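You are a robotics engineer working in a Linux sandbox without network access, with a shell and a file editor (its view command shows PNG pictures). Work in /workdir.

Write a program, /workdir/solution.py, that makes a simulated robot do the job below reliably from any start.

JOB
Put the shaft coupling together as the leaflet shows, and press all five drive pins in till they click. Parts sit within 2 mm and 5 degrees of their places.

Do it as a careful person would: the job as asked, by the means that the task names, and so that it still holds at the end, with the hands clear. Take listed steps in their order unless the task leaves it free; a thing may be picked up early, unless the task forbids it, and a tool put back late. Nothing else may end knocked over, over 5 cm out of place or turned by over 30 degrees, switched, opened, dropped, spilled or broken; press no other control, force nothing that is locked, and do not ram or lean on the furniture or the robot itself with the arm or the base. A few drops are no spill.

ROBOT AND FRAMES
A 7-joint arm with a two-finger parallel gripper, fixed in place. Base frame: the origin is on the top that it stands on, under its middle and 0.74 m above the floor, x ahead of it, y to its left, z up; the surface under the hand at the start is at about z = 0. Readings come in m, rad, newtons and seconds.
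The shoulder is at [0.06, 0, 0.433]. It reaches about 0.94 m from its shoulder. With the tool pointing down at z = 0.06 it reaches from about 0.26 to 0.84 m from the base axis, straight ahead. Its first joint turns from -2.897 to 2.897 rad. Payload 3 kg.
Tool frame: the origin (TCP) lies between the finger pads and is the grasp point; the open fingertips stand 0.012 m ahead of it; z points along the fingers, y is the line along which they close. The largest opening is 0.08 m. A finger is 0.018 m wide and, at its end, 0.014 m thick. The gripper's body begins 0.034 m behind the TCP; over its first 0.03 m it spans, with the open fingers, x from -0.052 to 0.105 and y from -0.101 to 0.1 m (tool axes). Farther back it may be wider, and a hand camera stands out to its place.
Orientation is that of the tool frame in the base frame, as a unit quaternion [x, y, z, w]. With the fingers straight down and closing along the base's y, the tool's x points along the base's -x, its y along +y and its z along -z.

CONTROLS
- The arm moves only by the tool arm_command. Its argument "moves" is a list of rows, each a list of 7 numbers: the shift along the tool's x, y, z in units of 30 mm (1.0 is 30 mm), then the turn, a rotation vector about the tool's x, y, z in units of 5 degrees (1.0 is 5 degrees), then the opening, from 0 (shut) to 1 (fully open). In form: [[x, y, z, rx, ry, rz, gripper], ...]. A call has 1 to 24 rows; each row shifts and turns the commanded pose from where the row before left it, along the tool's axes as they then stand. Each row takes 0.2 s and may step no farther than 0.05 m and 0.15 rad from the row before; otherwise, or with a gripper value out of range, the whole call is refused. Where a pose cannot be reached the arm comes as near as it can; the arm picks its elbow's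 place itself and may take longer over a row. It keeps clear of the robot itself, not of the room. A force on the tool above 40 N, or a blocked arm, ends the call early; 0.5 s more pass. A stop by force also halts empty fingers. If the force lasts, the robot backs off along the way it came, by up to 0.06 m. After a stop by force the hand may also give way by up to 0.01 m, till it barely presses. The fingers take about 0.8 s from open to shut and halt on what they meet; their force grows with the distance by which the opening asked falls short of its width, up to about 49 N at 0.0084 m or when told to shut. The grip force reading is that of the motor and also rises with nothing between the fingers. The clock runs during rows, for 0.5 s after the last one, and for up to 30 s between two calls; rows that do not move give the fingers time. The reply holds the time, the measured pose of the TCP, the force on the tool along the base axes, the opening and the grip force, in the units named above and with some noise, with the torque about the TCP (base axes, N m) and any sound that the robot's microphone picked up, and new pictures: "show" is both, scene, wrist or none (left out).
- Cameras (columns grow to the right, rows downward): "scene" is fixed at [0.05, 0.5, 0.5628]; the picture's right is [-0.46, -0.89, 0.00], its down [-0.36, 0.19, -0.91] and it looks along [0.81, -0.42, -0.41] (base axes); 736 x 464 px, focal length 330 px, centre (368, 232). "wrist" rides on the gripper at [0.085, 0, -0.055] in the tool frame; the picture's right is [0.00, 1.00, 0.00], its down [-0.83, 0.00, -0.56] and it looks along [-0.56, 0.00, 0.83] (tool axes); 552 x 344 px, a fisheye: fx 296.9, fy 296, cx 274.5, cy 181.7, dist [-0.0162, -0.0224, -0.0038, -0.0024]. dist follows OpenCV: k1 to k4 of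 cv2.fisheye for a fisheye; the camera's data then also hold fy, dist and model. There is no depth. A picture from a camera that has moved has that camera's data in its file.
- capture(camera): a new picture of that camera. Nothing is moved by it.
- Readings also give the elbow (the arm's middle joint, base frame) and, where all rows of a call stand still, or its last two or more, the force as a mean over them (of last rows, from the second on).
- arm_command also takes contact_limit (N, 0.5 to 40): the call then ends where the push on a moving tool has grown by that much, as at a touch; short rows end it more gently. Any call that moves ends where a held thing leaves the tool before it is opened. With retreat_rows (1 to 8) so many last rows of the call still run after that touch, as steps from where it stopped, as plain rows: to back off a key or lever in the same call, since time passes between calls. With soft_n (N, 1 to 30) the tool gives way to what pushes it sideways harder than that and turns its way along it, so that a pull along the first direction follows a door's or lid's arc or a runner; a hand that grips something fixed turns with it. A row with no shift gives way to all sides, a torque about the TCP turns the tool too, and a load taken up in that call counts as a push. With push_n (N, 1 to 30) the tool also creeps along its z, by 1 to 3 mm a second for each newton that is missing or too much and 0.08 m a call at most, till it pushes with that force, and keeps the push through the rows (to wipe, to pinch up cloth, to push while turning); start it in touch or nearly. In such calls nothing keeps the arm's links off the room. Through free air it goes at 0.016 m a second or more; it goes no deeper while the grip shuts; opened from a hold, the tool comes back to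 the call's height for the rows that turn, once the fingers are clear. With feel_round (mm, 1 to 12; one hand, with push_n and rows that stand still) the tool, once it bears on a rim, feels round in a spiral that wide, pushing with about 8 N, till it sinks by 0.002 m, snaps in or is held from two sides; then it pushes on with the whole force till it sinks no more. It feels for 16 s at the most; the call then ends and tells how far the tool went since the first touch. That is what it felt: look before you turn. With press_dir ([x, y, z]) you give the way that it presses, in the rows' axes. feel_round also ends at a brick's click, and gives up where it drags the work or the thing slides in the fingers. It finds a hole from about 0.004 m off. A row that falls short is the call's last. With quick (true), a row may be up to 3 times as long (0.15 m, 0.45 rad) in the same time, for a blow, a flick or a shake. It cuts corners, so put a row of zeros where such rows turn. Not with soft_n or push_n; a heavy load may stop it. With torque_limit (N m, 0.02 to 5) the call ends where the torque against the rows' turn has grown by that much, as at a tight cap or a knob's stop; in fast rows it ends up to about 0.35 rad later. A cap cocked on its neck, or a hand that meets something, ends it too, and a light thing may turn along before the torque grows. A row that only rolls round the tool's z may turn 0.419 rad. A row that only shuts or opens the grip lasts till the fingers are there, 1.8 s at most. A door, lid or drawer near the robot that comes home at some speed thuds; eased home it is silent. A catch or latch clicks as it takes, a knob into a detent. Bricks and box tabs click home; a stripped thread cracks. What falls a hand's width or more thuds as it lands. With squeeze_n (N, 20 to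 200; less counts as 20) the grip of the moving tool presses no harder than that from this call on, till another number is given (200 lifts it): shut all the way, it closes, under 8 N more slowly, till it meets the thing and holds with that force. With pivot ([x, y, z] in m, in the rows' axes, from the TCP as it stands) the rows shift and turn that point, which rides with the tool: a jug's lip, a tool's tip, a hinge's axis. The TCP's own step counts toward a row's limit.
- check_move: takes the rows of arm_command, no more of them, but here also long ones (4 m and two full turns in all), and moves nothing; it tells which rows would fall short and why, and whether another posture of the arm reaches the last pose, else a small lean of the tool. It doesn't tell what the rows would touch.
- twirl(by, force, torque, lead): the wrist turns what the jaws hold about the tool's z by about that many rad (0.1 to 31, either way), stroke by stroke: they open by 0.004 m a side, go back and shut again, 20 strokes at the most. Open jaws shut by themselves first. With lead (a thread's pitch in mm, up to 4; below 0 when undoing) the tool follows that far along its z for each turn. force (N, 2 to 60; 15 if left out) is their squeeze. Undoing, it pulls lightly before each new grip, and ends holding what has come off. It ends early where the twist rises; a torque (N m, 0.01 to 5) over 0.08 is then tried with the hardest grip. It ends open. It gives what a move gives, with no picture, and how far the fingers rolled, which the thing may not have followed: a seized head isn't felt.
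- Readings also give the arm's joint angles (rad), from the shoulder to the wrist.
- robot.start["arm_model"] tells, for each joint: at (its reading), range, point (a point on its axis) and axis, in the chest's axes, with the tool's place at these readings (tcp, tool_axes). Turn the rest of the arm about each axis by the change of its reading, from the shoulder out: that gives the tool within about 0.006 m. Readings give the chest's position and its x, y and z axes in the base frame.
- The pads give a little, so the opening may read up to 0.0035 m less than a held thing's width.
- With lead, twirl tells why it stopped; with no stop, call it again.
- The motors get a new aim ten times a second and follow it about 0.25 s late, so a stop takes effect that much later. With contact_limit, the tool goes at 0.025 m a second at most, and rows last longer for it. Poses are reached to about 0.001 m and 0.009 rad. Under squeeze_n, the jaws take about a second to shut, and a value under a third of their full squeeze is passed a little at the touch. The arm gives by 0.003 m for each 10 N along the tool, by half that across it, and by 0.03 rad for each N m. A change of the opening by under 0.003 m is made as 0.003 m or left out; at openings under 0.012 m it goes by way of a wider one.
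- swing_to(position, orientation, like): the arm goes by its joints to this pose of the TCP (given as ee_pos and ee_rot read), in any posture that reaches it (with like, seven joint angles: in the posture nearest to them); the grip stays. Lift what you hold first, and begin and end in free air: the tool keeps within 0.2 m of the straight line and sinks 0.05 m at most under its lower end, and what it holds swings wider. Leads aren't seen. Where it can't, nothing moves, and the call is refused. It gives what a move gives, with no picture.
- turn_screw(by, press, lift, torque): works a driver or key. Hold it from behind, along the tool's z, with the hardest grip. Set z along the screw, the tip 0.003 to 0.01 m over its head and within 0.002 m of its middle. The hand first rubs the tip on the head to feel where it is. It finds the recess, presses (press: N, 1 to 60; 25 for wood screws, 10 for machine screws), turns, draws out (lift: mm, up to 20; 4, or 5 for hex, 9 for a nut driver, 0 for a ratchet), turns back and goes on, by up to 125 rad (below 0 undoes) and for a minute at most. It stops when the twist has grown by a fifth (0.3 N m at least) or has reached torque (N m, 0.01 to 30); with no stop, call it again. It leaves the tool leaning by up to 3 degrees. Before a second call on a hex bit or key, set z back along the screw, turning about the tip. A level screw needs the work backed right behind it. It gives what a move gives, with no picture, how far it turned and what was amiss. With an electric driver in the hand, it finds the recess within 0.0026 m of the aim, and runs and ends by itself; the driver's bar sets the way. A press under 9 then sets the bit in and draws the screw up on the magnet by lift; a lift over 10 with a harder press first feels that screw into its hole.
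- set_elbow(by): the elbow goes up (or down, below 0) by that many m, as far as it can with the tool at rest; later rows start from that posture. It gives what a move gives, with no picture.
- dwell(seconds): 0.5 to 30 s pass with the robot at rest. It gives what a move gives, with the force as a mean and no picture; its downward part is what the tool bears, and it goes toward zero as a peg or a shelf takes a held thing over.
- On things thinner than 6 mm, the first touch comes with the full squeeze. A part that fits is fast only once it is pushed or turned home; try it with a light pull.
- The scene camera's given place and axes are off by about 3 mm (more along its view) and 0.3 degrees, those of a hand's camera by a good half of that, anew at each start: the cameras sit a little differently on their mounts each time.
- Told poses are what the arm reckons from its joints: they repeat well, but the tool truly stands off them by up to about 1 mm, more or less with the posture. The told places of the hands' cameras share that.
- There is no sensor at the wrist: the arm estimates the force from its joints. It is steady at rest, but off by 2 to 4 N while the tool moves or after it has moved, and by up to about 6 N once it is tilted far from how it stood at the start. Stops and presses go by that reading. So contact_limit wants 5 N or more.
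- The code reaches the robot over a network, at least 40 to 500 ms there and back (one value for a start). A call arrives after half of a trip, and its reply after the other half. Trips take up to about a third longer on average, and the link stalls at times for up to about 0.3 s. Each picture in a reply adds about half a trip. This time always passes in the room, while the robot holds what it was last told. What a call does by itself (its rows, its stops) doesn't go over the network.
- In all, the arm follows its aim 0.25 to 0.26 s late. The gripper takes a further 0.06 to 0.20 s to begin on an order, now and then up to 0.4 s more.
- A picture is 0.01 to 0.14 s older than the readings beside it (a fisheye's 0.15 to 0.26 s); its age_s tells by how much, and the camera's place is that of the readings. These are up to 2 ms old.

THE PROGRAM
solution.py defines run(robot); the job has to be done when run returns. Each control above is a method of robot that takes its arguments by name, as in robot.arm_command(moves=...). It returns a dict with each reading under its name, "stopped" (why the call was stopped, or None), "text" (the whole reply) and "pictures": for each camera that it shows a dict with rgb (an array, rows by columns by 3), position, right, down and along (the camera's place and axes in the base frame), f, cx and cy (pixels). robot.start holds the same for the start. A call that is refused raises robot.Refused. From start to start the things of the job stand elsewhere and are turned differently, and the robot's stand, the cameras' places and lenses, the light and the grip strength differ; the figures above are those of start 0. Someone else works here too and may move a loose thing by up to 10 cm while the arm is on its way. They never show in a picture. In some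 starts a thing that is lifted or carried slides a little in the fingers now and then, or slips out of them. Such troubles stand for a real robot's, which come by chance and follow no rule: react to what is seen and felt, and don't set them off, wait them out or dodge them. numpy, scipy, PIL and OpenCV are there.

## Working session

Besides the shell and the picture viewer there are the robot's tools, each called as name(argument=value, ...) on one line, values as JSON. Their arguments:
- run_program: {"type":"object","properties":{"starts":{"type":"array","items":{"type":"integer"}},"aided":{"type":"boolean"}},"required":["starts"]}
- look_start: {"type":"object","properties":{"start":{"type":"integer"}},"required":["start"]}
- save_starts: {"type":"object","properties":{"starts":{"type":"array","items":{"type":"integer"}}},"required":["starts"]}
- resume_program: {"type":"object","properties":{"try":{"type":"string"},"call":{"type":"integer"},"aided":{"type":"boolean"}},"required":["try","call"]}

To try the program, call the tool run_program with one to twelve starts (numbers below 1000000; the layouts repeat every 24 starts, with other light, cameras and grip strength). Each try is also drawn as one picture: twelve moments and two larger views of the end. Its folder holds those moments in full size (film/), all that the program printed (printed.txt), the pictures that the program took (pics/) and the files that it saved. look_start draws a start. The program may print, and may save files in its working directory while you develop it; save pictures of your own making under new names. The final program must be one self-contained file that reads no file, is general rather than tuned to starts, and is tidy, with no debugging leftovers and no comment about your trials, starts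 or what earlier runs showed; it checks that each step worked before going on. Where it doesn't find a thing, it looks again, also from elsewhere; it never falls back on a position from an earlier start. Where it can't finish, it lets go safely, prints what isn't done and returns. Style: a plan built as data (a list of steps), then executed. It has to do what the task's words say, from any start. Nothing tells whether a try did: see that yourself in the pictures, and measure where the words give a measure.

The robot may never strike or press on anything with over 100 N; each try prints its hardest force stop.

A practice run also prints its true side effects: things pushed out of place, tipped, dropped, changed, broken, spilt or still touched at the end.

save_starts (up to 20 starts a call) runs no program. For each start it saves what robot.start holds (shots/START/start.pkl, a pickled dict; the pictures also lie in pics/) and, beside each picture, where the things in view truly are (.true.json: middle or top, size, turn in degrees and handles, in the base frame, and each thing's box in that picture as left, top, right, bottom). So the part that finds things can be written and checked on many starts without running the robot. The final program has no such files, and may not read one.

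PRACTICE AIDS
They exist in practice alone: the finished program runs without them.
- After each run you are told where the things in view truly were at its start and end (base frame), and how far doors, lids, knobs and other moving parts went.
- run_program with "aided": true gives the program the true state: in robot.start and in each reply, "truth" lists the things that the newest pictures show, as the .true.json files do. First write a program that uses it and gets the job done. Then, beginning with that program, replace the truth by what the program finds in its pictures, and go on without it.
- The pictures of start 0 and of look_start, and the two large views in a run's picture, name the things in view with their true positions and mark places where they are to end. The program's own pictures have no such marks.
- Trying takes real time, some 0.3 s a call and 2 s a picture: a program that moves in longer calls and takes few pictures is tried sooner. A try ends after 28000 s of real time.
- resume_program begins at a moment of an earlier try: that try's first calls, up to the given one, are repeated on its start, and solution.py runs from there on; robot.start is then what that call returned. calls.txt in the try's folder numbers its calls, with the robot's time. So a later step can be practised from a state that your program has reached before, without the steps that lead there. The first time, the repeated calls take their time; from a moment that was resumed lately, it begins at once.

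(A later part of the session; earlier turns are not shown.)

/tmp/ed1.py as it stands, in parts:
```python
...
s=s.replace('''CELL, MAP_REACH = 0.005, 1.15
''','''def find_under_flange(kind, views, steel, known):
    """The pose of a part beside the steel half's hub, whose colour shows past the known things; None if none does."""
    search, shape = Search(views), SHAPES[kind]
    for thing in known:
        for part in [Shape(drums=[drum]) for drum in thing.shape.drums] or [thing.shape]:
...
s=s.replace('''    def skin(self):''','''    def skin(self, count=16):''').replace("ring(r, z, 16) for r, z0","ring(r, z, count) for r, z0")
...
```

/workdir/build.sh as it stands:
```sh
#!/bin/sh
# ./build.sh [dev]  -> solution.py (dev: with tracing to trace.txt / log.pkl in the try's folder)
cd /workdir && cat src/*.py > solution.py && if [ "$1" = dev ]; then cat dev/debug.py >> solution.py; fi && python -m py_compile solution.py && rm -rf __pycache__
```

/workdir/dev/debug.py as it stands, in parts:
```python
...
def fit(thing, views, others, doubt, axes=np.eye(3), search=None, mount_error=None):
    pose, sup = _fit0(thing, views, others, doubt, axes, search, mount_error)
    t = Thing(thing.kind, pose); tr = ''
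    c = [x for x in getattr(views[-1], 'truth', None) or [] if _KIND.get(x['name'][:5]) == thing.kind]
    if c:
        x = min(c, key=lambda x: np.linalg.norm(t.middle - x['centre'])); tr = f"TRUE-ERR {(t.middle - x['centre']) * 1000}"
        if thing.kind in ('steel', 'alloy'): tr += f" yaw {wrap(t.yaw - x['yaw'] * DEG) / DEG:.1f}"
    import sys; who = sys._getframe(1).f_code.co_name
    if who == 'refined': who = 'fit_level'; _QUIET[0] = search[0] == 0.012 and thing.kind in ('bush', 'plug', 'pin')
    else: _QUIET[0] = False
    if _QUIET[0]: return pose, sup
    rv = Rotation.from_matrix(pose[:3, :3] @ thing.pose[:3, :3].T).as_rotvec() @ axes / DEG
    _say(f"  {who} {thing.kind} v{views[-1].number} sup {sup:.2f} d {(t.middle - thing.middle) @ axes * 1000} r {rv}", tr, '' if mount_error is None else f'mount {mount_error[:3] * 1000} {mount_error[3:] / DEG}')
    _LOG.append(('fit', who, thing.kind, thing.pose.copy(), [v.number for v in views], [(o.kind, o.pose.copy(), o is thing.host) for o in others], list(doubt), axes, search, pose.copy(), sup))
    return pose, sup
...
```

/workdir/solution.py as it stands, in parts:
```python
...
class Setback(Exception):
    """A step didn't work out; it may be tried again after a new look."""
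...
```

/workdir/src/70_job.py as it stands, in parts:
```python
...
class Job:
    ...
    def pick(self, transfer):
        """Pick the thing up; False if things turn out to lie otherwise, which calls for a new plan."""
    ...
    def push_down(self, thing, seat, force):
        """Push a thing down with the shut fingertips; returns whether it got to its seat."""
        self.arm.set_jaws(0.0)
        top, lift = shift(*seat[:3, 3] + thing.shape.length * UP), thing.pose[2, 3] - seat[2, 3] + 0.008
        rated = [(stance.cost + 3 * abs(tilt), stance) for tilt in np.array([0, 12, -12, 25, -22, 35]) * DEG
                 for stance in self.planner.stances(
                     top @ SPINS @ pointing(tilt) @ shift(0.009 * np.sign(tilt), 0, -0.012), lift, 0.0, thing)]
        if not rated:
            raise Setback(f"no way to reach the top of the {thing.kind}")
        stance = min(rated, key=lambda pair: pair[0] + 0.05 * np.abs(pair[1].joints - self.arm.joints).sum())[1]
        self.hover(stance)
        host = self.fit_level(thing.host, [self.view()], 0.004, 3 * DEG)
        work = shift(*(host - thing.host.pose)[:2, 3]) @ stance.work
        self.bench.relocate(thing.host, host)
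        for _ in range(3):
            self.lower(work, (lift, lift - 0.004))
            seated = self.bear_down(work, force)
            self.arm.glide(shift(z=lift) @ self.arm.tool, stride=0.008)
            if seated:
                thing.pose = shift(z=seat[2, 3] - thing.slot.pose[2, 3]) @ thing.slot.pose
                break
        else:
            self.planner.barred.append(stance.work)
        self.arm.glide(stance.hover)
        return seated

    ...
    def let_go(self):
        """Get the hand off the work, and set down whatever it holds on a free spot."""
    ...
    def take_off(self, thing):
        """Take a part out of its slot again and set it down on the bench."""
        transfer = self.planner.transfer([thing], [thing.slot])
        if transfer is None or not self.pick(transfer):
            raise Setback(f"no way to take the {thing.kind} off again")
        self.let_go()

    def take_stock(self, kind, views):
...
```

```bash
cd /workdir; export OMP_NUM_THREADS=1; N=0 python dev/summ.py 048; for s in 121 28 101; do echo "== $s"; awk '/STEP 9 /{f=1} /STEP 12 /{f=0} f' runs/048_start$s/trace.txt | grep -E "FAULT|SETBACK|PLAN|pick |push |stock|fit_seated (alloy|pin)|STOP" | grep -v TOUCH | sed -E 's/ +/ /g; s/ q \[.*//; s/TRUE-ERR/E/; s/; the comm.*//; s/\(the readings.*stop\)//' | cut -c1-125; done
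```

```text
048_start101  b ## b.... b b. b b g a p.....X.........X p~~?~~ a p ## p>B18 ## p! p>B18 p ## p! [1999] END cpu 123 real 1950
048_start121  b b.. b. b. b g a a p p! p>B43? p>B43 p ## p! [605] END cpu 39 real 466
048_start28  b b b b b g a p.....X.........X pRR~~ a p! p>B18 p.! [1151] END cpu 63 real 1153
== 121
[260] FAULT misturn, blind False
[260] PLAN w46 alloy at [193.09 -52.89 18.14] -> steel0 cost 3.9 (1.4,1.1) tilts 45,45
[274] pick True 0.0456
[300] fit_seated alloy v33 sup 0.70 d [ 0.05 -0.52 -1.22] r [0.17 0.18 0.37] E [-0.15 0.48 -0.78] yaw 17.4 
[309] PLAN w46 alloy at [628.48 286.49 68.57] -> steel0 cost 0.0 (0.0,0.0) tilts -0,0
[313] fit_seated alloy v35 sup 0.95 d [-0.39 0.03 0.33] r [-0.16 -0.46 0.08] E [ 0.09 0.53 -0.09] yaw -0.4 
[323] pick True 0.0456
[345] fit_seated alloy v38 sup 0.92 d [ 0.13 -0.29 -0.56] r [-0.03 -0.23 0.17] E [ 0.91 0.32 -0.24] yaw -0.4 
[345] PLAN w18 pin at [669.76 32.26 7.8 ] -> alloy0 cost 0.9 (0.3,0.2) tilts 45,-39
[360] pick True 0.0167
[378] PLAN w18 pin at [635.89 246.7 72.65] -> alloy2 cost 0.2 (0.0,0.0) tilts 0,0
[383] fit_seated pin v41 sup 0.84 d [0.64 0.15 1.12] r [-0.52 -2.56 -0.04] E [ 1.53 -0.15 0.77] 
[393] pick True 0.0167
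[409] fit_seated pin v43 sup 0.87 d [ 0.05 -0.23 0.72] r [0.87 2. 0.02] E [-0.26 0.14 0.69] 
[441] push True
== 28
[222] FAULT misturn, blind True
[222] PLAN w46 alloy at [212.67 35.08 18.3 ] -> steel0 cost 2.2 (0.6,0.3) tilts 45,45
[235] pick True 0.0456
[259] PLAN w18 pin at [303.58 436.74 7.8 ] -> alloy0 cost 2.5 (0.5,1.5) tilts 45,-39
[279] pick True 0.0166
[414] stock pin []
[414] PLAN w18 pin at [ 93.47 396.78 7.8 ] -> alloy0 cost 2.0 (0.0,1.5) tilts 45,-39
[432] pick True 0.0168
[450] fit_seated pin v48 sup 0.88 d [-0.01 0.35 -2.24] r [-1.53 0.25 0. ] E [ 0.19 -0.09 -0.14] 
[602] arm_command STOP stopped in row 4: the force on the tool passed its limit at 40 N  [] F [1.1, 0.5, 4.0] at [376.3 385.8
[604] push False
[671] stock pin []
[760] arm_command STOP stopped in row 3: the force on the tool passed its limit at 40 N  [] F [-1.4, -0.6, 10.8] at [375.4 38
[829] push False
[833] fit_seated pin v66 sup 0.84 d [ 0.84 1.39 -2.02] r [-3.99 2.48 0. ] E [-0.86 -0.94 0.39] 
[842] pick True 0.0168
[867] fit_seated alloy v67 sup 0.95 d [ 0.86 -0.69 -0.58] r [-0.11 -0.04 -2.53] E [-0.16 -0.2 -0.56] yaw -0.3 
[876] pick True 0.0456
[940] stock alloy []
[954] PLAN w46 alloy at [ 60.08 479.58 18.93] -> steel0 cost 0.3 (0.0,0.0) tilts -0,0
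[968] pick True 0.0456
[994] fit_seated alloy v82 sup 0.93 d [-0.25 0.02 -0.67] r [-0.1 -0.05 0.73] E [-0.26 -0.55 -0.38] yaw -0.1 
[994] PLAN w18 pin at [194.02 256.41 7.8 ] -> alloy0 cost 3.0 (0.7,1.1) tilts 35,-49
[1009] pick True 0.0168
[1031] fit_seated pin v85 sup 0.85 d [ 0.17 -0.4 -0.21] r [ 0.27 0.63 -0. ] E [ 0.16 -0.18 0.14] 
[1061] push True
== 101
[343] FAULT misturn, blind True
[343] PLAN w46 alloy at [237.79 227.79 18.86] -> steel0 cost 1.1 (0.0,0.3) tilts 30,30
[357] pick True 0.0455
[382] PLAN w18 pin at [266.88 531.28 7.8 ] -> alloy1 cost 3.2 (0.6,1.9) tilts 45,-39
[398] pick True 0.0165
[578] stock pin []
[578] PLAN w18 pin at [ 17.52 477.99 7.8 ] -> alloy1 cost 2.5 (0.0,1.6) tilts 45,-39
[600] pick True 0.0165
[623] fit_seated pin v64 sup 0.88 d [-0.21 0.05 -2.54] r [-1.49 -1.17 -0. ] E [ 0.07 -0.55 0. ] 
[800] arm_command STOP stopped in row 3: the force on the tool passed its limit at 40 N  [] F [-1.1, -1.8, 3.6] at [276.2 394
[802] push False
[852] stock pin []
[897] arm_command STOP stopped in row 2: the force on the tool passed its limit at 40 N  [] F [0.3, -1.9, -0.9] at [275.8 397
[930] arm_command STOP stopped in row 3: the force on the tool passed its limit at 41 N  [] F [0.3, -1.1, 3.1] at [277.4 396.
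[950] arm_command STOP stopped in row 4: the force on the tool passed its limit at 40 N  [] F [0.1, -3.3, 2.1] at [276. 395.6
[953] push False
[957] fit_seated pin v76 sup 0.87 d [-0.92 2.27 -3.31] r [-3.24 -2.59 0.01] E [-0.26 -1.47 1.92] 
[957] pick False 0.0281
[1003] stock pin []
[1106] arm_command STOP stopped in row 3: the force on the tool passed its limit at 40 N  [] F [0.8, -2.3, 3.3] at [275.5 398
[1126] arm_command STOP stopped in row 2: the force on the tool passed its limit at 40 N  [] F [0.2, -0.5, 1.3] at [275.5 399
[1129] push False
[1202] stock pin []
[1254] arm_command STOP stopped in row 3: the force on the tool passed its limit at 43 N  [] F [1.1, -2.8, 2.5] at [275. 401.
[1401] push False
[1411] fit_seated pin v103 sup 0.79 d [ 0.75 -0.62 -1.4 ] r [ 0.4 1.99 -0.01] E [ 0.04 -1.65 0.71] 
[1422] pick True 0.0168
[1445] fit_seated alloy v104 sup 0.90 d [-0.25 0.44 0.01] r [ 0.05 -0.04 -2.93] E [ 0.01 -0.74 0.04] yaw -0.5 
[1456] pick True 0.0458
[1523] stock alloy []
[1536] PLAN w46 alloy at [ 18.71 478.38 18.96] -> steel0 cost 0.2 (0.0,0.0) tilts 0,0
[1550] pick True 0.0455
[1573] fit_seated alloy v119 sup 0.91 d [ 0.37 -0.4 -0.76] r [0.06 0.1 0.02] E [ 0.01 -0.28 -0.15] yaw 0.2 
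[1573] PLAN w18 pin at [139.56 642.23 7.8 ] -> alloy1 cost 2.8 (0.2,2.0) tilts 45,-39
[1590] pick True 0.0165
[1594] swing_to STOP the held thing left the tool [] F [-0.1, -2.3, -0.7] at [264.3 549.6 114.2]
[1594] !! SETBACK in seat the arm was stopped: the held thing left the tool
[1645] stock pin []
[1645] PLAN w18 pin at [245.37 612.43 7.8 ] -> bench cost 0.2 (0.0,0.0) tilts 0,0
[1664] pick True 0.0165
[1666] swing_to STOP the held thing left the tool [] F [-0.1, 1.1, 0.2] at [ 61.3 589.1 73.7]
[1666] !! SETBACK in seat the arm was stopped: the held thing left the tool
[1747] stock pin []
[1747] PLAN w18 pin at [ 60.39 632.47 7.8 ] -> alloy1 cost 2.6 (0.2,1.7) tilts 45,-39
[1768] pick True 0.0168
[1790] fit_seated pin v148 sup 0.87 d [-0.65 0.96 0.02] r [-1.48 1.3 -0. ] E [-0.16 -0.74 0.46] 
[1825] push True
```

```bash
cd /workdir; python - <<'EOF'
p='src/70_job.py'; s=open(p).read()
a='''        transfer = self.planner.transfer([thing], [thing.slot])
        if transfer is None or not self.pick(transfer):
            raise Setback(f"no way to take the {thing.kind} off again")
        self.let_go()
'''
b='''        for _ in range(3):
            transfer = self.planner.transfer([thing], [thing.slot])
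            if transfer is not None and self.pick(transfer):
                self.let_go()
                return
        raise Setback(f"no way to take the {thing.kind} off again")
'''
assert s.count(a)==1; open(p,'w').write(s.replace(a,b))
EOF
./build.sh; cp solution.py dev/solution_049.py; rm -rf dev/src_049; cp -r src dev/src_049; awk 'length>120{print FNR": "length}' solution.py; grep -c -E "_say|pickle|truth|FAULT" solution.py; md5sum solution.py; diff dev/solution_047.py solution.py | grep -c '^[<>]'
```

```text
0
8afc0508dc491d1453247f47372451d7  solution.py
28
```

run_program(starts=[132,133,134,135,136,137,138,139,140,141,142,143])

```text
start 132: the program ran to its end; ended at 873 s after 566 calls; force stops 0; side effects: none; picture: runs/049_start132/film.png
truly, at the start (base frame, m): steel coupling half middle [0.278, 0.483, 0.023], turned 12.0 degrees; centring plug middle [0.152, 0.491, 0.02], turned -176.0 degrees; alloy coupling half middle [0.192, 0.232, 0.019], turned -87.0 degrees; buffer bush middle [0.343, 0.696, 0.01], turned -62.0 degrees; buffer bush middle [0.449, 0.495, 0.01], turned 64.0 degrees; buffer bush middle [0.214, 0.743, 0.01], turned -86.0 degrees; buffer bush middle [0.438, 0.546, 0.01], turned 29.0 degrees; buffer bush middle [0.414, 0.412, 0.01], turned -37.0 degrees; drive pin middle [0.505, 0.401, 0.008], turned 17.0 degrees; drive pin middle [0.222, 0.318, 0.008], turned -164.0 degrees; drive pin middle [0.5, 0.11, 0.008], turned 167.0 degrees; drive pin middle [0.472, 0.166, 0.008], turned -4.0 degrees; drive pin middle [0.379, 0.121, 0.008], turned 135.0 degrees
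truly, at the end (base frame, m): steel coupling half middle [0.278, 0.481, 0.023], turned 8.0 degrees; centring plug middle [0.278, 0.481, 0.048], turned 171.0 degrees; alloy coupling half middle [0.278, 0.481, 0.069], turned 8.0 degrees; drive pin middle [0.296, 0.445, 0.052], turned -41.0 degrees; drive pin middle [0.249, 0.453, 0.052], turned -152.0 degrees; drive pin middle [0.243, 0.5, 0.052], turned 119.0 degrees; drive pin middle [0.318, 0.487, 0.052], turned 30.0 degrees; drive pin middle [0.285, 0.521, 0.052], turned 79.0 degrees; pin block middle [0.414, 0.216, 0.013], turned -83.0 degrees; shaft coupling leaflet middle [0.634, 0.432, 0.133], turned -91.0 degrees
put bush 3 into a pocket: the bush isn't where it was
put bush 4 into a pocket: the bush doesn't go in
The coupling is assembled and all five pins have clicked.

start 133: the program ran to its end; ended at 862 s after 484 calls; force stops 0; side effects: none; picture: runs/049_start133/film.png
truly, at the start (base frame, m): steel coupling half middle [0.154, 0.718, 0.023], turned 86.0 degrees; centring plug middle [0.214, 0.574, 0.02], turned 143.0 degrees; alloy coupling half middle [0.218, 0.235, 0.019], turned 58.0 degrees; buffer bush middle [0.153, 0.561, 0.01], turned -2.0 degrees; buffer bush middle [0.303, 0.629, 0.01], turned 17.0 degrees; buffer bush middle [0.247, 0.802, 0.01], turned 90.0 degrees; buffer bush middle [0.269, 0.503, 0.01], turned -104.0 degrees; buffer bush middle [0.368, 0.42, 0.01], turned 96.0 degrees; drive pin middle [0.13, 0.488, 0.008], turned 40.0 degrees; drive pin middle [0.358, 0.048, 0.008], turned 14.0 degrees; drive pin middle [0.435, 0.116, 0.008], turned 163.0 degrees; drive pin middle [0.478, 0.184, 0.008], turned -14.0 degrees; drive pin middle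 [0.333, 0.35, 0.008], turned 38.0 degrees
truly, at the end (base frame, m): steel coupling half middle [0.154, 0.718, 0.023], turned 85.0 degrees; centring plug middle [0.154, 0.718, 0.048], turned 160.0 degrees; alloy coupling half middle [0.154, 0.718, 0.069], turned 85.0 degrees; drive pin middle [0.157, 0.758, 0.052], turned -105.0 degrees; drive pin middle [0.117, 0.734, 0.052], turned 175.0 degrees; drive pin middle [0.174, 0.684, 0.052], turned -34.0 degrees; drive pin middle [0.127, 0.688, 0.052], turned -125.0 degrees; drive pin middle [0.193, 0.727, 0.052], turned -37.0 degrees
The coupling is assembled and all five pins have clicked.

start 134: the program ran to its end; ended at 792 s after 519 calls; force stops 1, the hardest at 40 N; side effects: none; picture: runs/049_start134/film.png
truly, at the start (base frame, m): steel coupling half middle [0.39, 0.175, 0.023], turned -17.0 degrees; centring plug middle [0.597, 0.041, 0.02], turned 139.0 degrees; alloy coupling half middle [0.311, -0.125, 0.019], turned -47.0 degrees; buffer bush middle [0.738, 0.273, 0.01], turned -54.0 degrees; buffer bush middle [0.524, 0.01, 0.01], turned 157.0 degrees; buffer bush middle [0.719, 0.131, 0.01], turned 68.0 degrees; buffer bush middle [0.834, 0.319, 0.01], turned 90.0 degrees; buffer bush middle [0.557, 0.252, 0.01], turned -116.0 degrees; drive pin middle [0.565, 0.12, 0.008], turned -45.0 degrees; drive pin middle [0.69, -0.007, 0.008], turned -26.0 degrees; drive pin middle [0.45, -0.043, 0.008], turned -61.0 degrees; drive pin middle [0.431, -0.3, 0.008], turned -78.0 degrees; drive pin middle [0.29, -0.002, 0.008], turned -153.0 degrees; shaft coupling leaflet middle [0.711, -0.168, 0.133], turned -136.0 degrees; pin block middle [0.417, -0.191, 0.013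], turned -135.0 degrees
truly, at the end (base frame, m): steel coupling half middle [0.39, 0.176, 0.023], turned -17.0 degrees; centring plug middle [0.39, 0.176, 0.048], turned 161.0 degrees; alloy coupling half middle [0.39, 0.176, 0.069], turned -17.0 degrees; drive pin middle [0.391, 0.136, 0.052], turned -67.0 degrees; drive pin middle [0.428, 0.164, 0.052], turned -24.0 degrees; drive pin middle [0.352, 0.162, 0.052], turned 24.0 degrees; drive pin middle [0.413, 0.208, 0.052], turned 44.0 degrees; drive pin middle [0.366, 0.207, 0.052], turned 113.0 degrees; pin block middle [0.417, -0.191, 0.013], turned -135.0 degrees
put bush 1 into a pocket: the bush doesn't go in
The coupling is assembled and all five pins have clicked.

start 135: the program ran to its end; ended at 1201 s after 637 calls; force stops 0; side effects: none; picture: runs/049_start135/film.png
truly, at the start (base frame, m): steel coupling half middle [0.238, 0.268, 0.023], turned 34.0 degrees; centring plug middle [0.434, 0.321, 0.02], turned -85.0 degrees; alloy coupling half middle [0.305, 0.071, 0.019], turned -102.0 degrees; buffer bush middle [0.295, 0.673, 0.01], turned 136.0 degrees; buffer bush middle [0.33, 0.507, 0.01], turned 5.0 degrees; buffer bush middle [0.341, 0.442, 0.01], turned 153.0 degrees; buffer bush middle [0.5, 0.62, 0.01], turned 26.0 degrees; buffer bush middle [0.413, 0.395, 0.01], turned -1.0 degrees; drive pin middle [0.46, 0.247, 0.008], turned -84.0 degrees; drive pin middle [0.485, 0.143, 0.008], turned -167.0 degrees; drive pin middle [0.393, 0.261, 0.008], turned 131.0 degrees; drive pin middle [0.53, -0.072, 0.008], turned -78.0 degrees; drive pin middle [0.394, -0.132, 0.008], turned -26.0 degrees; pin block middle [0.43, 0.06, 0.013], turned -90.0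 degrees; rust guard aerosol can middle [0.67, -0.25, 0.095], turned -110.0 degrees; shaft coupling leaflet middle [0.628, 0.343, 0.133], turned -89.0 degrees
truly, at the end (base frame, m): steel coupling half middle [0.237, 0.268, 0.023], turned 34.0 degrees; centring plug middle [0.237, 0.268, 0.048], turned -63.0 degrees; alloy coupling half middle [0.237, 0.268, 0.069], turned 34.0 degrees; drive pin middle [0.224, 0.231, 0.052], turned -35.0 degrees; drive pin middle [0.27, 0.291, 0.052], turned 78.0 degrees; drive pin middle [0.197, 0.27, 0.052], turned 21.0 degrees; drive pin middle [0.269, 0.244, 0.052], turned -50.0 degrees; drive pin middle [0.226, 0.307, 0.052], turned 141.0 degrees; pin block middle [0.428, 0.06, 0.013], turned -90.0 degrees; shaft coupling leaflet middle [0.628, 0.343, 0.133], turned -89.0 degrees
put bush 1 into a pocket: the arm was stopped: stopped in row 4: the held thing left the tool; the commanded pose is now the measured one
set pin 1 into its hole: the arm was stopped: the held thing left the tool; the commanded pose is now the measured one
set pin 2 into its hole: the arm was stopped: the held thing left the tool; the commanded pose is now the measured one
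The coupling is assembled and all five pins have clicked.

start 136: the program ran to its end; ended at 768 s after 474 calls; force stops 0; side effects: none; picture: runs/049_start136/film.png
truly, at the start (base frame, m): steel coupling half middle [0.434, 0.06, 0.023], turned -49.0 degrees; centring plug middle [0.646, 0.05, 0.02], turned 140.0 degrees; alloy coupling half middle [0.266, -0.112, 0.019], turned 138.0 degrees; buffer bush middle [0.458, -0.072, 0.01], turned 45.0 degrees; buffer bush middle [0.791, 0.156, 0.01], turned 60.0 degrees; buffer bush middle [0.554, 0.093, 0.01], turned -151.0 degrees; buffer bush middle [0.574, 0.329, 0.01], turned -134.0 degrees; buffer bush middle [0.692, 0.267, 0.01], turned 67.0 degrees; drive pin middle [0.516, -0.176, 0.008], turned -7.0 degrees; drive pin middle [0.506, 0.139, 0.008], turned 124.0 degrees; drive pin middle [0.373, -0.072, 0.008], turned -6.0 degrees; drive pin middle [0.535, -0.111, 0.008], turned -92.0 degrees; drive pin middle [0.332, 0.019, 0.008], turned 0.0 degrees
truly, at the end (base frame, m): steel coupling half middle [0.434, 0.06, 0.023], turned -49.0 degrees; centring plug middle [0.434, 0.06, 0.048], turned 130.0 degrees; alloy coupling half middle [0.434, 0.06, 0.069], turned -49.0 degrees; drive pin middle [0.46, 0.03, 0.052], turned -50.0 degrees; drive pin middle [0.413, 0.025, 0.052], turned -118.0 degrees; drive pin middle [0.43, 0.1, 0.052], turned 62.0 degrees; drive pin middle [0.395, 0.069, 0.052], turned 0.0 degrees; drive pin middle [0.471, 0.075, 0.052], turned 23.0 degrees; shaft coupling leaflet middle [0.677, -0.212, 0.133], turned -136.0 degrees; pin block middle [0.383, -0.241, 0.013], turned -138.0 degrees
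The coupling is assembled and all five pins have clicked.

start 137: the program ran to its end; ended at 1019 s after 514 calls; force stops 0; side effects: none; picture: runs/049_start137/film.png
truly, at the start (base frame, m): steel coupling half middle [0.399, 0.384, 0.023], turned 9.0 degrees; centring plug middle [0.167, 0.331, 0.02], turned 13.0 degrees; alloy coupling half middle [0.246, 0.131, 0.019], turned 99.0 degrees; buffer bush middle [0.303, 0.643, 0.01], turned -86.0 degrees; buffer bush middle [0.403, 0.725, 0.01], turned 109.0 degrees; buffer bush middle [0.2, 0.488, 0.01], turned 124.0 degrees; buffer bush middle [0.446, 0.536, 0.01], turned -82.0 degrees; buffer bush middle [0.266, 0.366, 0.01], turned 24.0 degrees; drive pin middle [0.337, 0.01, 0.008], turned -92.0 degrees; drive pin middle [0.39, -0.017, 0.008], turned -92.0 degrees; drive pin middle [0.507, 0.004, 0.008], turned -64.0 degrees; drive pin middle [0.315, 0.25, 0.008], turned -166.0 degrees; drive pin middle [0.497, 0.134, 0.008], turned -37.0 degrees; pin block middle [0.43, 0.16, 0.013], turned -90.0 degrees; shaft coupling leaflet middle [0.614, 0.506, 0.133], turned -86.0 degrees
truly, at the end (base frame, m): steel coupling half middle [0.399, 0.384, 0.023], turned 8.0 degrees; centring plug middle [0.399, 0.384, 0.048], turned 11.0 degrees; alloy coupling half middle [0.399, 0.384, 0.069], turned 9.0 degrees; drive pin middle [0.417, 0.349, 0.052], turned -64.0 degrees; drive pin middle [0.37, 0.356, 0.052], turned -163.0 degrees; drive pin middle [0.438, 0.39, 0.052], turned 41.0 degrees; drive pin middle [0.363, 0.403, 0.052], turned 115.0 degrees; drive pin middle [0.406, 0.424, 0.052], turned 47.0 degrees; shaft coupling leaflet middle [0.614, 0.506, 0.133], turned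 -86.0 degrees; pin block middle [0.43, 0.16, 0.013], turned -90.0 degrees
put bush 1 into a pocket: the bush isn't between the fingers
The coupling is assembled and all five pins have clicked.

start 138: the program ran to its end; ended at 1706 s after 1028 calls; force stops 0; side effects: none; picture: runs/049_start138/film.png
truly, at the start (base frame, m): steel coupling half middle [0.226, 0.292, 0.023], turned 138.0 degrees; centring plug middle [0.346, 0.44, 0.02], turned -89.0 degrees; alloy coupling half middle [0.3, -0.064, 0.019], turned 21.0 degrees; buffer bush middle [0.287, 0.457, 0.01], turned 31.0 degrees; buffer bush middle [0.26, 0.589, 0.01], turned 23.0 degrees; buffer bush middle [0.41, 0.619, 0.01], turned 37.0 degrees; buffer bush middle [0.261, 0.661, 0.01], turned -81.0 degrees; buffer bush middle [0.377, 0.72, 0.01], turned 168.0 degrees; drive pin middle [0.459, 0.441, 0.008], turned -120.0 degrees; drive pin middle [0.372, 0.205, 0.008], turned -5.0 degrees; drive pin middle [0.303, 0.07, 0.008], turned 140.0 degrees; drive pin middle [0.473, 0.276, 0.008], turned 5.0 degrees; drive pin middle [0.457, -0.053, 0.008], turned -19.0 degrees
truly, at the end (base frame, m): 
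put the alloy half on, keyway over keyway: the arm was stopped: the held thing left the tool; the commanded pose is now the measured one
set pin 4 into its hole: the arm was stopped: stopped in row 4: the held thing left the tool; the commanded pose is now the measured one
set pin 5 into its hole: the arm was stopped: the held thing left the tool; the commanded pose is now the measured one
set pin 5 into its hole: no pin in sight
set pin 5 into its hole: no pin in sight
set pin 5 into its hole: no way to push the coupling off the pin
set pin 5 into its hole: no pin in sight
set pin 5 into its hole: no pin in sight
set pin 5 into its hole: no way to push the coupling off the pin
set pin 5 into its hole: no pin in sight
set pin 5 into its hole: no pin in sight
Not done: set pin 5 into its hole; press pin 5 till it clicks; move clear

start 139: the program ran to its end; ended at 1048 s after 596 calls; force stops 0; side effects: none; picture: runs/049_start139/film.png
truly, at the start (base frame, m): steel coupling half middle [0.725, 0.28, 0.023], turned 47.0 degrees; centring plug middle [0.406, 0.105, 0.02], turned -139.0 degrees; alloy coupling half middle [0.291, -0.133, 0.019], turned -25.0 degrees; buffer bush middle [0.602, 0.258, 0.01], turned 95.0 degrees; buffer bush middle [0.626, 0.456, 0.01], turned -9.0 degrees; buffer bush middle [0.669, 0.186, 0.01], turned 172.0 degrees; buffer bush middle [0.582, 0.048, 0.01], turned 98.0 degrees; buffer bush middle [0.846, 0.249, 0.01], turned 16.0 degrees; drive pin middle [0.814, 0.147, 0.008], turned 136.0 degrees; drive pin middle [0.619, -0.011, 0.008], turned -98.0 degrees; drive pin middle [0.552, -0.133, 0.008], turned -152.0 degrees; drive pin middle [0.631, 0.114, 0.008], turned 4.0 degrees; drive pin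 middle [0.465, 0.012, 0.008], turned 123.0 degrees
truly, at the end (base frame, m): steel coupling half middle [0.725, 0.28, 0.023], turned 49.0 degrees; centring plug middle [0.725, 0.28, 0.048], turned -80.0 degrees; alloy coupling half middle [0.725, 0.28, 0.069], turned 49.0 degrees; drive pin middle [0.751, 0.31, 0.052], turned -147.0 degrees; drive pin middle [0.761, 0.264, 0.052], turned -88.0 degrees; drive pin middle [0.721, 0.24, 0.052], turned -43.0 degrees; drive pin middle [0.704, 0.314, 0.052], turned 151.0 degrees; drive pin middle [0.686, 0.271, 0.052], turned -153.0 degrees; shaft coupling leaflet middle [0.802, -0.079, 0.133], turned -134.0 degrees
put bush 4 into a pocket: the bush isn't where it was
set pin 5 into its hole: the arm was stopped: stopped in row 4: the held thing left the tool; the commanded pose is now the measured one
The coupling is assembled and all five pins have clicked.

start 140: the program ran to its end; ended at 720 s after 446 calls; force stops 0; side effects: none; picture: runs/049_start140/film.png
truly, at the start (base frame, m): steel coupling half middle [0.276, 0.472, 0.023], turned 83.0 degrees; centring plug middle [0.26, 0.261, 0.02], turned -163.0 degrees; alloy coupling half middle [0.211, 0.086, 0.019], turned 170.0 degrees; buffer bush middle [0.28, 0.346, 0.01], turned 59.0 degrees; buffer bush middle [0.328, 0.761, 0.01], turned 87.0 degrees; buffer bush middle [0.266, 0.725, 0.01], turned 56.0 degrees; buffer bush middle [0.461, 0.677, 0.01], turned -87.0 degrees; buffer bush middle [0.352, 0.615, 0.01], turned 126.0 degrees; drive pin middle [0.455, 0.467, 0.008], turned 65.0 degrees; drive pin middle [0.464, 0.422, 0.008], turned -31.0 degrees; drive pin middle [0.464, 0.389, 0.008], turned 58.0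 degrees; drive pin middle [0.319, 0.187, 0.008], turned -96.0 degrees; drive pin middle [0.414, 0.41, 0.008], turned 179.0 degrees
truly, at the end (base frame, m): steel coupling half middle [0.276, 0.471, 0.023], turned 84.0 degrees; centring plug middle [0.276, 0.472, 0.048], turned -157.0 degrees; alloy coupling half middle [0.276, 0.472, 0.069], turned 84.0 degrees; drive pin middle [0.296, 0.437, 0.052], turned -66.0 degrees; drive pin middle [0.315, 0.479, 0.052], turned 35.0 degrees; drive pin middle [0.28, 0.511, 0.052], turned 52.0 degrees; drive pin middle [0.249, 0.442, 0.052], turned -146.0 degrees; drive pin middle [0.239, 0.488, 0.052], turned 113.0 degrees; shaft coupling leaflet middle [0.619, 0.417, 0.133], turned -89.0 degrees; pin block middle [0.43, 0.21, 0.013], turned -90.0 degrees
The coupling is assembled and all five pins have clicked.

start 141: the program ran to its end; ended at 723 s after 470 calls; force stops 0; side effects: none; picture: runs/049_start141/film.png
truly, at the start (base frame, m): steel coupling half middle [0.595, 0.093, 0.023], turned -55.0 degrees; centring plug middle [0.442, 0.093, 0.02], turned 46.0 degrees; alloy coupling half middle [0.283, -0.078, 0.019], turned -153.0 degrees; buffer bush middle [0.584, 0.322, 0.01], turned -173.0 degrees; buffer bush middle [0.647, 0.18, 0.01], turned 64.0 degrees; buffer bush middle [0.747, 0.118, 0.01], turned 101.0 degrees; buffer bush middle [0.685, 0.289, 0.01], turned 149.0 degrees; buffer bush middle [0.593, 0.233, 0.01], turned -74.0 degrees; drive pin middle [0.709, 0.048, 0.008], turned -131.0 degrees; drive pin middle [0.555, -0.194, 0.008], turned 102.0 degrees; drive pin middle [0.556, -0.144, 0.008], turned 37.0 degrees; drive pin middle [0.466, 0.179, 0.008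], turned -77.0 degrees; drive pin middle [0.351, 0.048, 0.008], turned 78.0 degrees
truly, at the end (base frame, m): steel coupling half middle [0.595, 0.093, 0.023], turned -55.0 degrees; centring plug middle [0.595, 0.093, 0.048], turned 22.0 degrees; alloy coupling half middle [0.595, 0.093, 0.069], turned -55.0 degrees; drive pin middle [0.557, 0.106, 0.052], turned 148.0 degrees; drive pin middle [0.618, 0.061, 0.052], turned -86.0 degrees; drive pin middle [0.633, 0.105, 0.052], turned -6.0 degrees; drive pin middle [0.595, 0.133, 0.052], turned 101.0 degrees; drive pin middle [0.571, 0.061, 0.052], turned -115.0 degrees; shaft coupling leaflet middle [0.854, 0.011, 0.133], turned -137.0 degrees; pin block middle [0.487, -0.146, 0.013], turned -129.0 degrees
put bush 4 into a pocket: the bush isn't between the fingers
The coupling is assembled and all five pins have clicked.

start 142: the program ran to its end; ended at 934 s after 549 calls; force stops 1, the hardest at 40 N; side effects: none; picture: runs/049_start142/film.png
truly, at the start (base frame, m): steel coupling half middle [0.527, 0.043, 0.023], turned 41.0 degrees; centring plug middle [0.636, 0.086, 0.02], turned 77.0 degrees; alloy coupling half middle [0.239, 0.049, 0.019], turned -76.0 degrees; buffer bush middle [0.56, -0.055, 0.01], turned -147.0 degrees; buffer bush middle [0.832, -0.002, 0.01], turned 83.0 degrees; buffer bush middle [0.669, 0.322, 0.01], turned 113.0 degrees; buffer bush middle [0.568, 0.156, 0.01], turned -85.0 degrees; buffer bush middle [0.777, 0.058, 0.01], turned -106.0 degrees; drive pin middle [0.411, 0.071, 0.008], turned -101.0 degrees; drive pin middle [0.389, -0.153, 0.008], turned -14.0 degrees; drive pin middle [0.436, -0.01, 0.008], turned -83.0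 degrees; drive pin middle [0.254, -0.317, 0.008], turned -162.0 degrees; drive pin middle [0.243, -0.24, 0.008], turned -106.0 degrees; shaft coupling leaflet middle [0.654, -0.199, 0.133], turned -138.0 degrees; pin block middle [0.417, -0.191, 0.013], turned -135.0 degrees
truly, at the end (base frame, m): steel coupling half middle [0.527, 0.043, 0.023], turned 41.0 degrees; centring plug middle [0.527, 0.043, 0.048], turned 68.0 degrees; alloy coupling half middle [0.527, 0.043, 0.069], turned 41.0 degrees; drive pin middle [0.561, 0.022, 0.052], turned -7.0 degrees; drive pin middle [0.487, 0.04, 0.052], turned -161.0 degrees; drive pin middle [0.518, 0.004, 0.052], turned -79.0 degrees; drive pin middle [0.512, 0.08, 0.052], turned 109.0 degrees; drive pin middle [0.557, 0.069, 0.052], turned 9.0 degrees; shaft coupling leaflet middle [0.654, -0.199, 0.133], turned -138.0 degrees; pin block middle [0.417, -0.191, 0.013], turned -135.0 degrees
put the alloy half on, keyway over keyway: the alloy isn't between the fingers
The coupling is assembled and all five pins have clicked.

start 143: the program ran to its end; ended at 806 s after 517 calls; force stops 0; side effects: none; picture: runs/049_start143/film.png
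truly, at the start (base frame, m): steel coupling half middle [0.17, 0.333, 0.023], turned -150.0 degrees; centring plug middle [0.226, 0.555, 0.02], turned 109.0 degrees; alloy coupling half middle [0.223, 0.122, 0.019], turned 68.0 degrees; buffer bush middle [0.143, 0.563, 0.01], turned 66.0 degrees; buffer bush middle [0.318, 0.695, 0.01], turned 136.0 degrees; buffer bush middle [0.358, 0.517, 0.01], turned -128.0 degrees; buffer bush middle [0.189, 0.654, 0.01], turned 106.0 degrees; buffer bush middle [0.298, 0.362, 0.01], turned -116.0 degrees; drive pin middle [0.326, 0.081, 0.008], turned 90.0 degrees; drive pin middle [0.285, 0.479, 0.008], turned 110.0 degrees; drive pin middle [0.404, 0.358, 0.008], turned 68.0 degrees; drive pin middle [0.462, 0.106, 0.008], turned 141.0 degrees; drive pin middle [0.435, 0.227, 0.008], turned 124.0 degrees; pin block middle [0.38, 0.16, 0.013], turned -90.0 degrees; shaft coupling leaflet middle [0.582, 0.352, 0.133], turned -89.0 degrees
truly, at the end (base frame, m): steel coupling half middle [0.198, 0.41, 0.023], turned -150.0 degrees; centring plug middle [0.198, 0.41, 0.048], turned 117.0 degrees; alloy coupling half middle [0.198, 0.41, 0.069], turned -150.0 degrees; drive pin middle [0.238, 0.406, 0.052], turned 23.0 degrees; drive pin middle [0.169, 0.437, 0.052], turned 46.0 degrees; drive pin middle [0.164, 0.39, 0.052], turned 49.0 degrees; drive pin middle [0.207, 0.371, 0.052], turned -79.0 degrees; drive pin middle [0.215, 0.447, 0.052], turned 59.0 degrees; pin block middle [0.38, 0.16, 0.013], turned -90.0 degrees; shaft coupling leaflet middle [0.582, 0.352, 0.133], turned -89.0 degrees
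put bush 1 into a pocket: the steel isn't where it was
The coupling is assembled and all five pins have clicked.
```

```bash
cd /workdir
awk '/^def find_under_flange/,/^def map_lookup/' src/40_find.py; python - <<'EOF'
import glob
d='/workdir/runs/049_start138'
T={int(l.split()[0]):l.split()[1] for l in open(d+'/calls.txt')}
ns=sorted(int(f.split('/')[-1].split('_')[0]) for f in glob.glob(d+'/pics/*_wrist.png'))
print(' '.join(f'{n}:{float(T[n]):.0f}' for n in ns if 500<n<760))
EOF
```

```text
def find_under_flange(kind, views, steel, known):
    """The pose of a part beside the steel half's hub, whose colour shows past the known things; None if none does."""
    search, shape = Search(views), SHAPES[kind]
    for thing in known:
        for part in [Shape(drums=[drum]) for drum in thing.shape.drums] or [thing.shape]:
            search.blank(apply(thing.pose, part.skin(40)), 2)
    evidence = [mask * (3 * view.classes[PATTERNS[kind].colour] - 2) for view, mask in zip(views, search.masks)]
    body = np.vstack([ring(0.75 * radius, z, 6) for radius, z0, z1, _ in shape.drums
                      for z in np.linspace(z0 + 0.002, z1 - 0.002, int((z1 - z0) / 0.01) + 1)])

    def best(places, rest):
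        points = apply(spot(*places.T) @ rest, body)
        scores = sum(sample(image, view.project(points)).mean(1) for view, image in zip(views, evidence))
        scores[distance_to(steel.shape, apply(inverse(steel.pose), points)).min(1) < 0] = -np.inf
        return scores.max(), places[scores.argmax()]

    places = np.vstack([ring(radius, 0, 72, centre=steel.pose[:2, 3]) for radius in np.arange(0.037, 0.068, 0.004)])
    finds = []
    for rest, yaws in [(laid_down(kind), 24)] + [(np.eye(4), 1)] * (kind == "bush"):
        for yaw in np.arange(yaws) * 15 * DEG:
            score, place = best(places + yaw * UP, rest)
            for stride in (0.002, 0.001, 0.001):
                score, place = best(place + stride * lattice([0, -1, 1], [0, -1, 1], [0, -50, 50]), rest)
            finds.append((score, spot(*place) @ rest))
    score, pose = max(finds, key=lambda find: find[0])
    return pose if score > 0.1 else None


CELL, MAP_REACH = 0.005, 1.15
FLOOR_GRID = lattice(*[np.arange(-MAP_REACH, MAP_REACH, CELL)] * 2, [0]).reshape(round(2 * MAP_REACH / CELL), -1, 3)


def map_lookup(grid, places):
502:792 504:796 506:799 508:801 510:804 512:807 514:810 517:814 522:821 526:828 540:851 551:865 559:879 562:884 583:921 599:951 616:979 618:982 620:986 622:988 624:991 626:994 628:998 631:1004 633:1007 635:1012 637:1015 639:1018 642:1022 646:1033 648:1036 650:1040 652:1047 655:1050 660:1057 666:1066 671:1075 678:1087 680:1090 682:1094 684:1098 686:1102 688:1106 691:1111 693:1114 695:1117 697:1120 699:1125 701:1128 704:1134 708:1142 710:1149 712:1152 714:1156 717:1165 724:1172 732:1185 737:1195 743:1203 745:1206 747:1210 749:1215 751:1218 754:1222 756:1224 758:1228
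```

View /workdir/runs/049_start138/film.png

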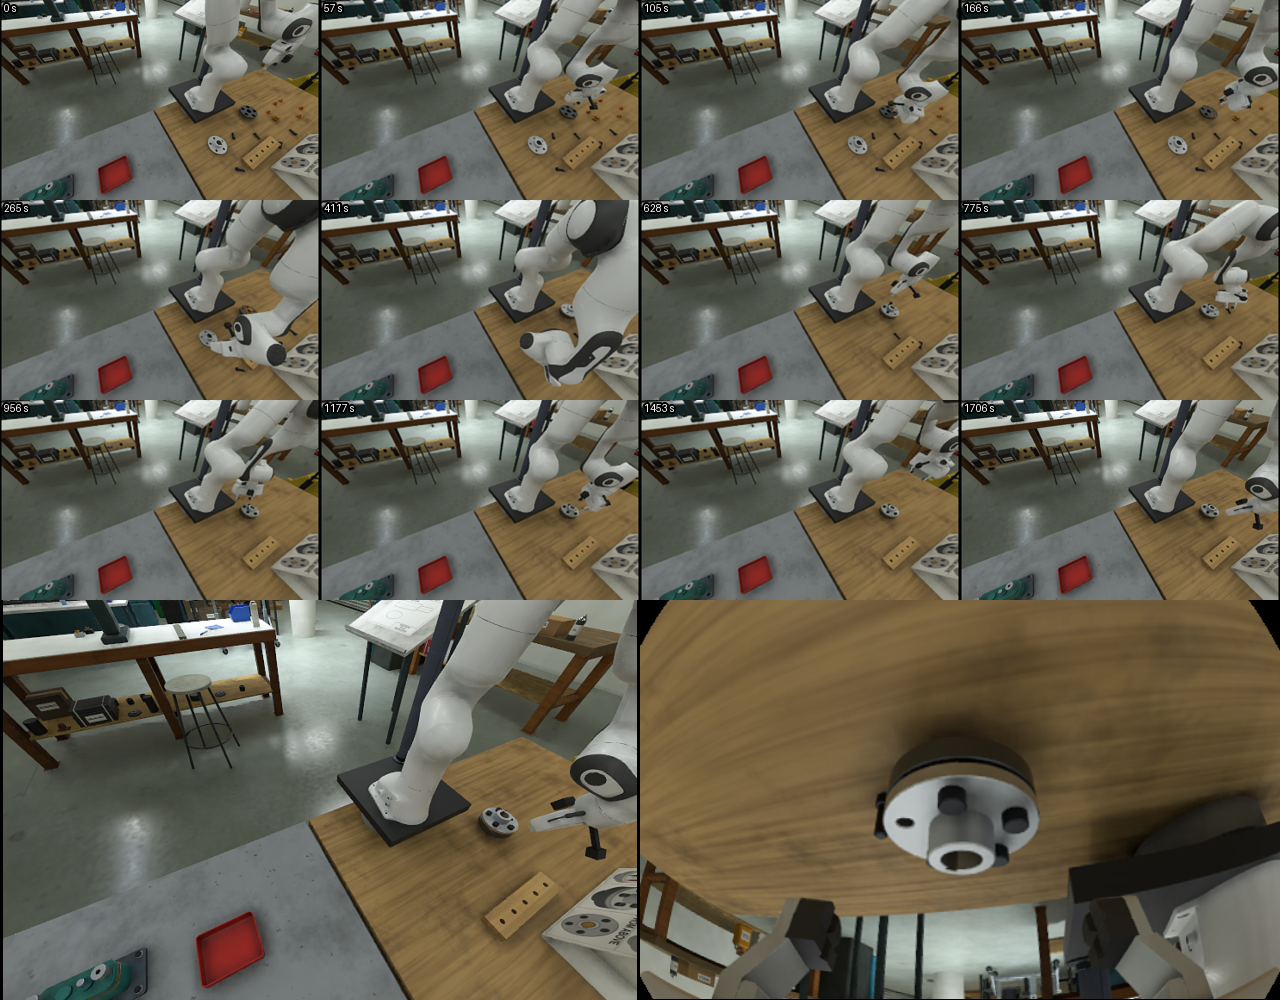

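```bash
cd /workdir; python - <<'EOF'
import cv2,numpy as np
ims=[]
for n in (616,626,628,631,646,648,650,652,655,660,666,671):
    im=cv2.imread(f'runs/049_start138/pics/{n:03d}_wrist.png').copy(); im=cv2.resize(im,None,fx=.75,fy=.75,interpolation=cv2.INTER_AREA); cv2.putText(im,str(n),(5,22),0,.8,(0,255,255),2); ims.append(im)
cv2.imwrite('/workdir/pics/a.png',np.vstack([np.hstack(ims[i:i+4]) for i in range(0,12,4)]))
EOF
```

```text
(no output)
```

View /workdir/pics/a.png

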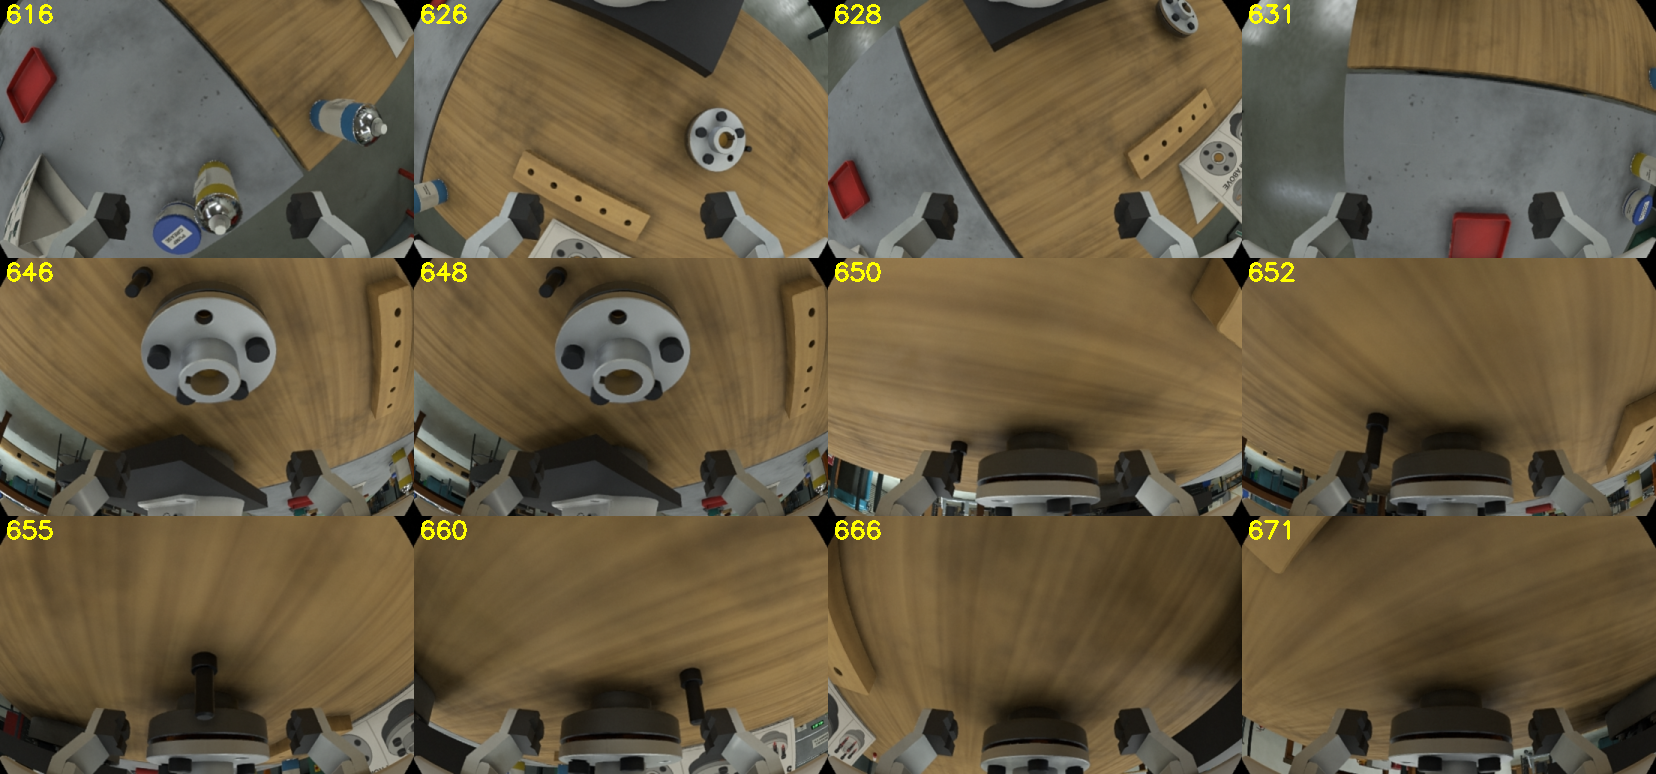

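```bash
cd /workdir; sed -n 6,50p src/40_find.py; cat /tmp/t38.py | head -30
```

```text
@dataclass
class Pattern:
    kind: str
    colour: str             # class of the points inside
    inside: np.ndarray      # in the frame of the thing's spot
    border: str             # class that the points outside have ("+...") or lack ("-...")
    outside: np.ndarray
    yaws: np.ndarray
    spacing: float          # between the places tried
    needs: float            # least score
    rest: np.ndarray = field(default_factory=lambda: np.eye(4))   # the thing's pose on its spot
    tries: int = 5          # how many of the best places are refined

    @property
    def height(self):
        return self.inside[:, 2].mean()

    def raised(self, level):
        return replace(self, inside=self.inside + level * UP, outside=self.outside + level * UP,
                       rest=shift(z=level) @ self.rest)


def side_view(kind):
    """Points inside and around a lying part."""
    shape, inside, outside = SHAPES[kind], [], []
    for radius, z0, z1, _ in shape.drums:
        heights = np.linspace(z0 + 0.002, z1 - 0.002, max(int((z1 - z0) / 0.004), 1))
        inside.append(lattice([0], np.array([-1, 0, 1]) * (radius - 0.0028), heights))
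        outside.append(lattice([0], np.array([-1, 1]) * (radius + 0.0035), heights))
    outside.append(lattice([0], [-0.004, 0, 0.004], [-0.005, shape.length + 0.005]))
    return [apply(laid_down(kind), np.vstack(points)) for points in (inside, outside)]


def round_pattern(kind, colour, inside, outside, needs, spacing=0.004):
    border = "-grey" if colour in ("pale", "dull") else "-" + colour
    return Pattern(kind, colour, np.vstack(inside), border, outside, np.zeros(1), spacing, needs)


def lying_pattern(kind, colour, needs):
    inside, outside = side_view(kind)
    return Pattern(kind, colour, inside, "-" + colour, outside, np.arange(0, 360, 15) * DEG, 0.004, needs,
                   laid_down(kind))


import sys; sys.path.insert(0,'/workdir/dev')
from common import *
m=module('70'); globals().update({k:v for k,v in m.__dict__.items() if not k.startswith('__')})
for run in sys.argv[1:]:
    L=Log(m,run); g=range(1,8); old=[e for e in L.L if e[0]=='map'][0][1]
    j=job_at(m,L,1); j.steel=None; j.bench.things=[]; j.wood=L.wood; j.mount_error=L.mount
    j.shots=[(dict(L.pics[n][2],rgb=cv2.imdecode(L.pics[n][2]['rgb'],1)),L.pics[n][3],L.pics[n][4]) for n in g]
    HANDLING['pin'].count=6; HANDLING['bush'].count=6
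    j.read_map()
    d=cdist([Thing(k,p).middle for k,p in old],[t.middle for t in j.bench.things])
    print(run,'lost',[(old[i][0],old[i][1][:2,3]) for i in np.flatnonzero(d.min(1)>.01)],'extra',[(j.bench.things[i].kind,j.bench.things[i].middle) for i in np.flatnonzero(d.min(0)>.01)],len(old),len(j.bench.things),flush=True)
```

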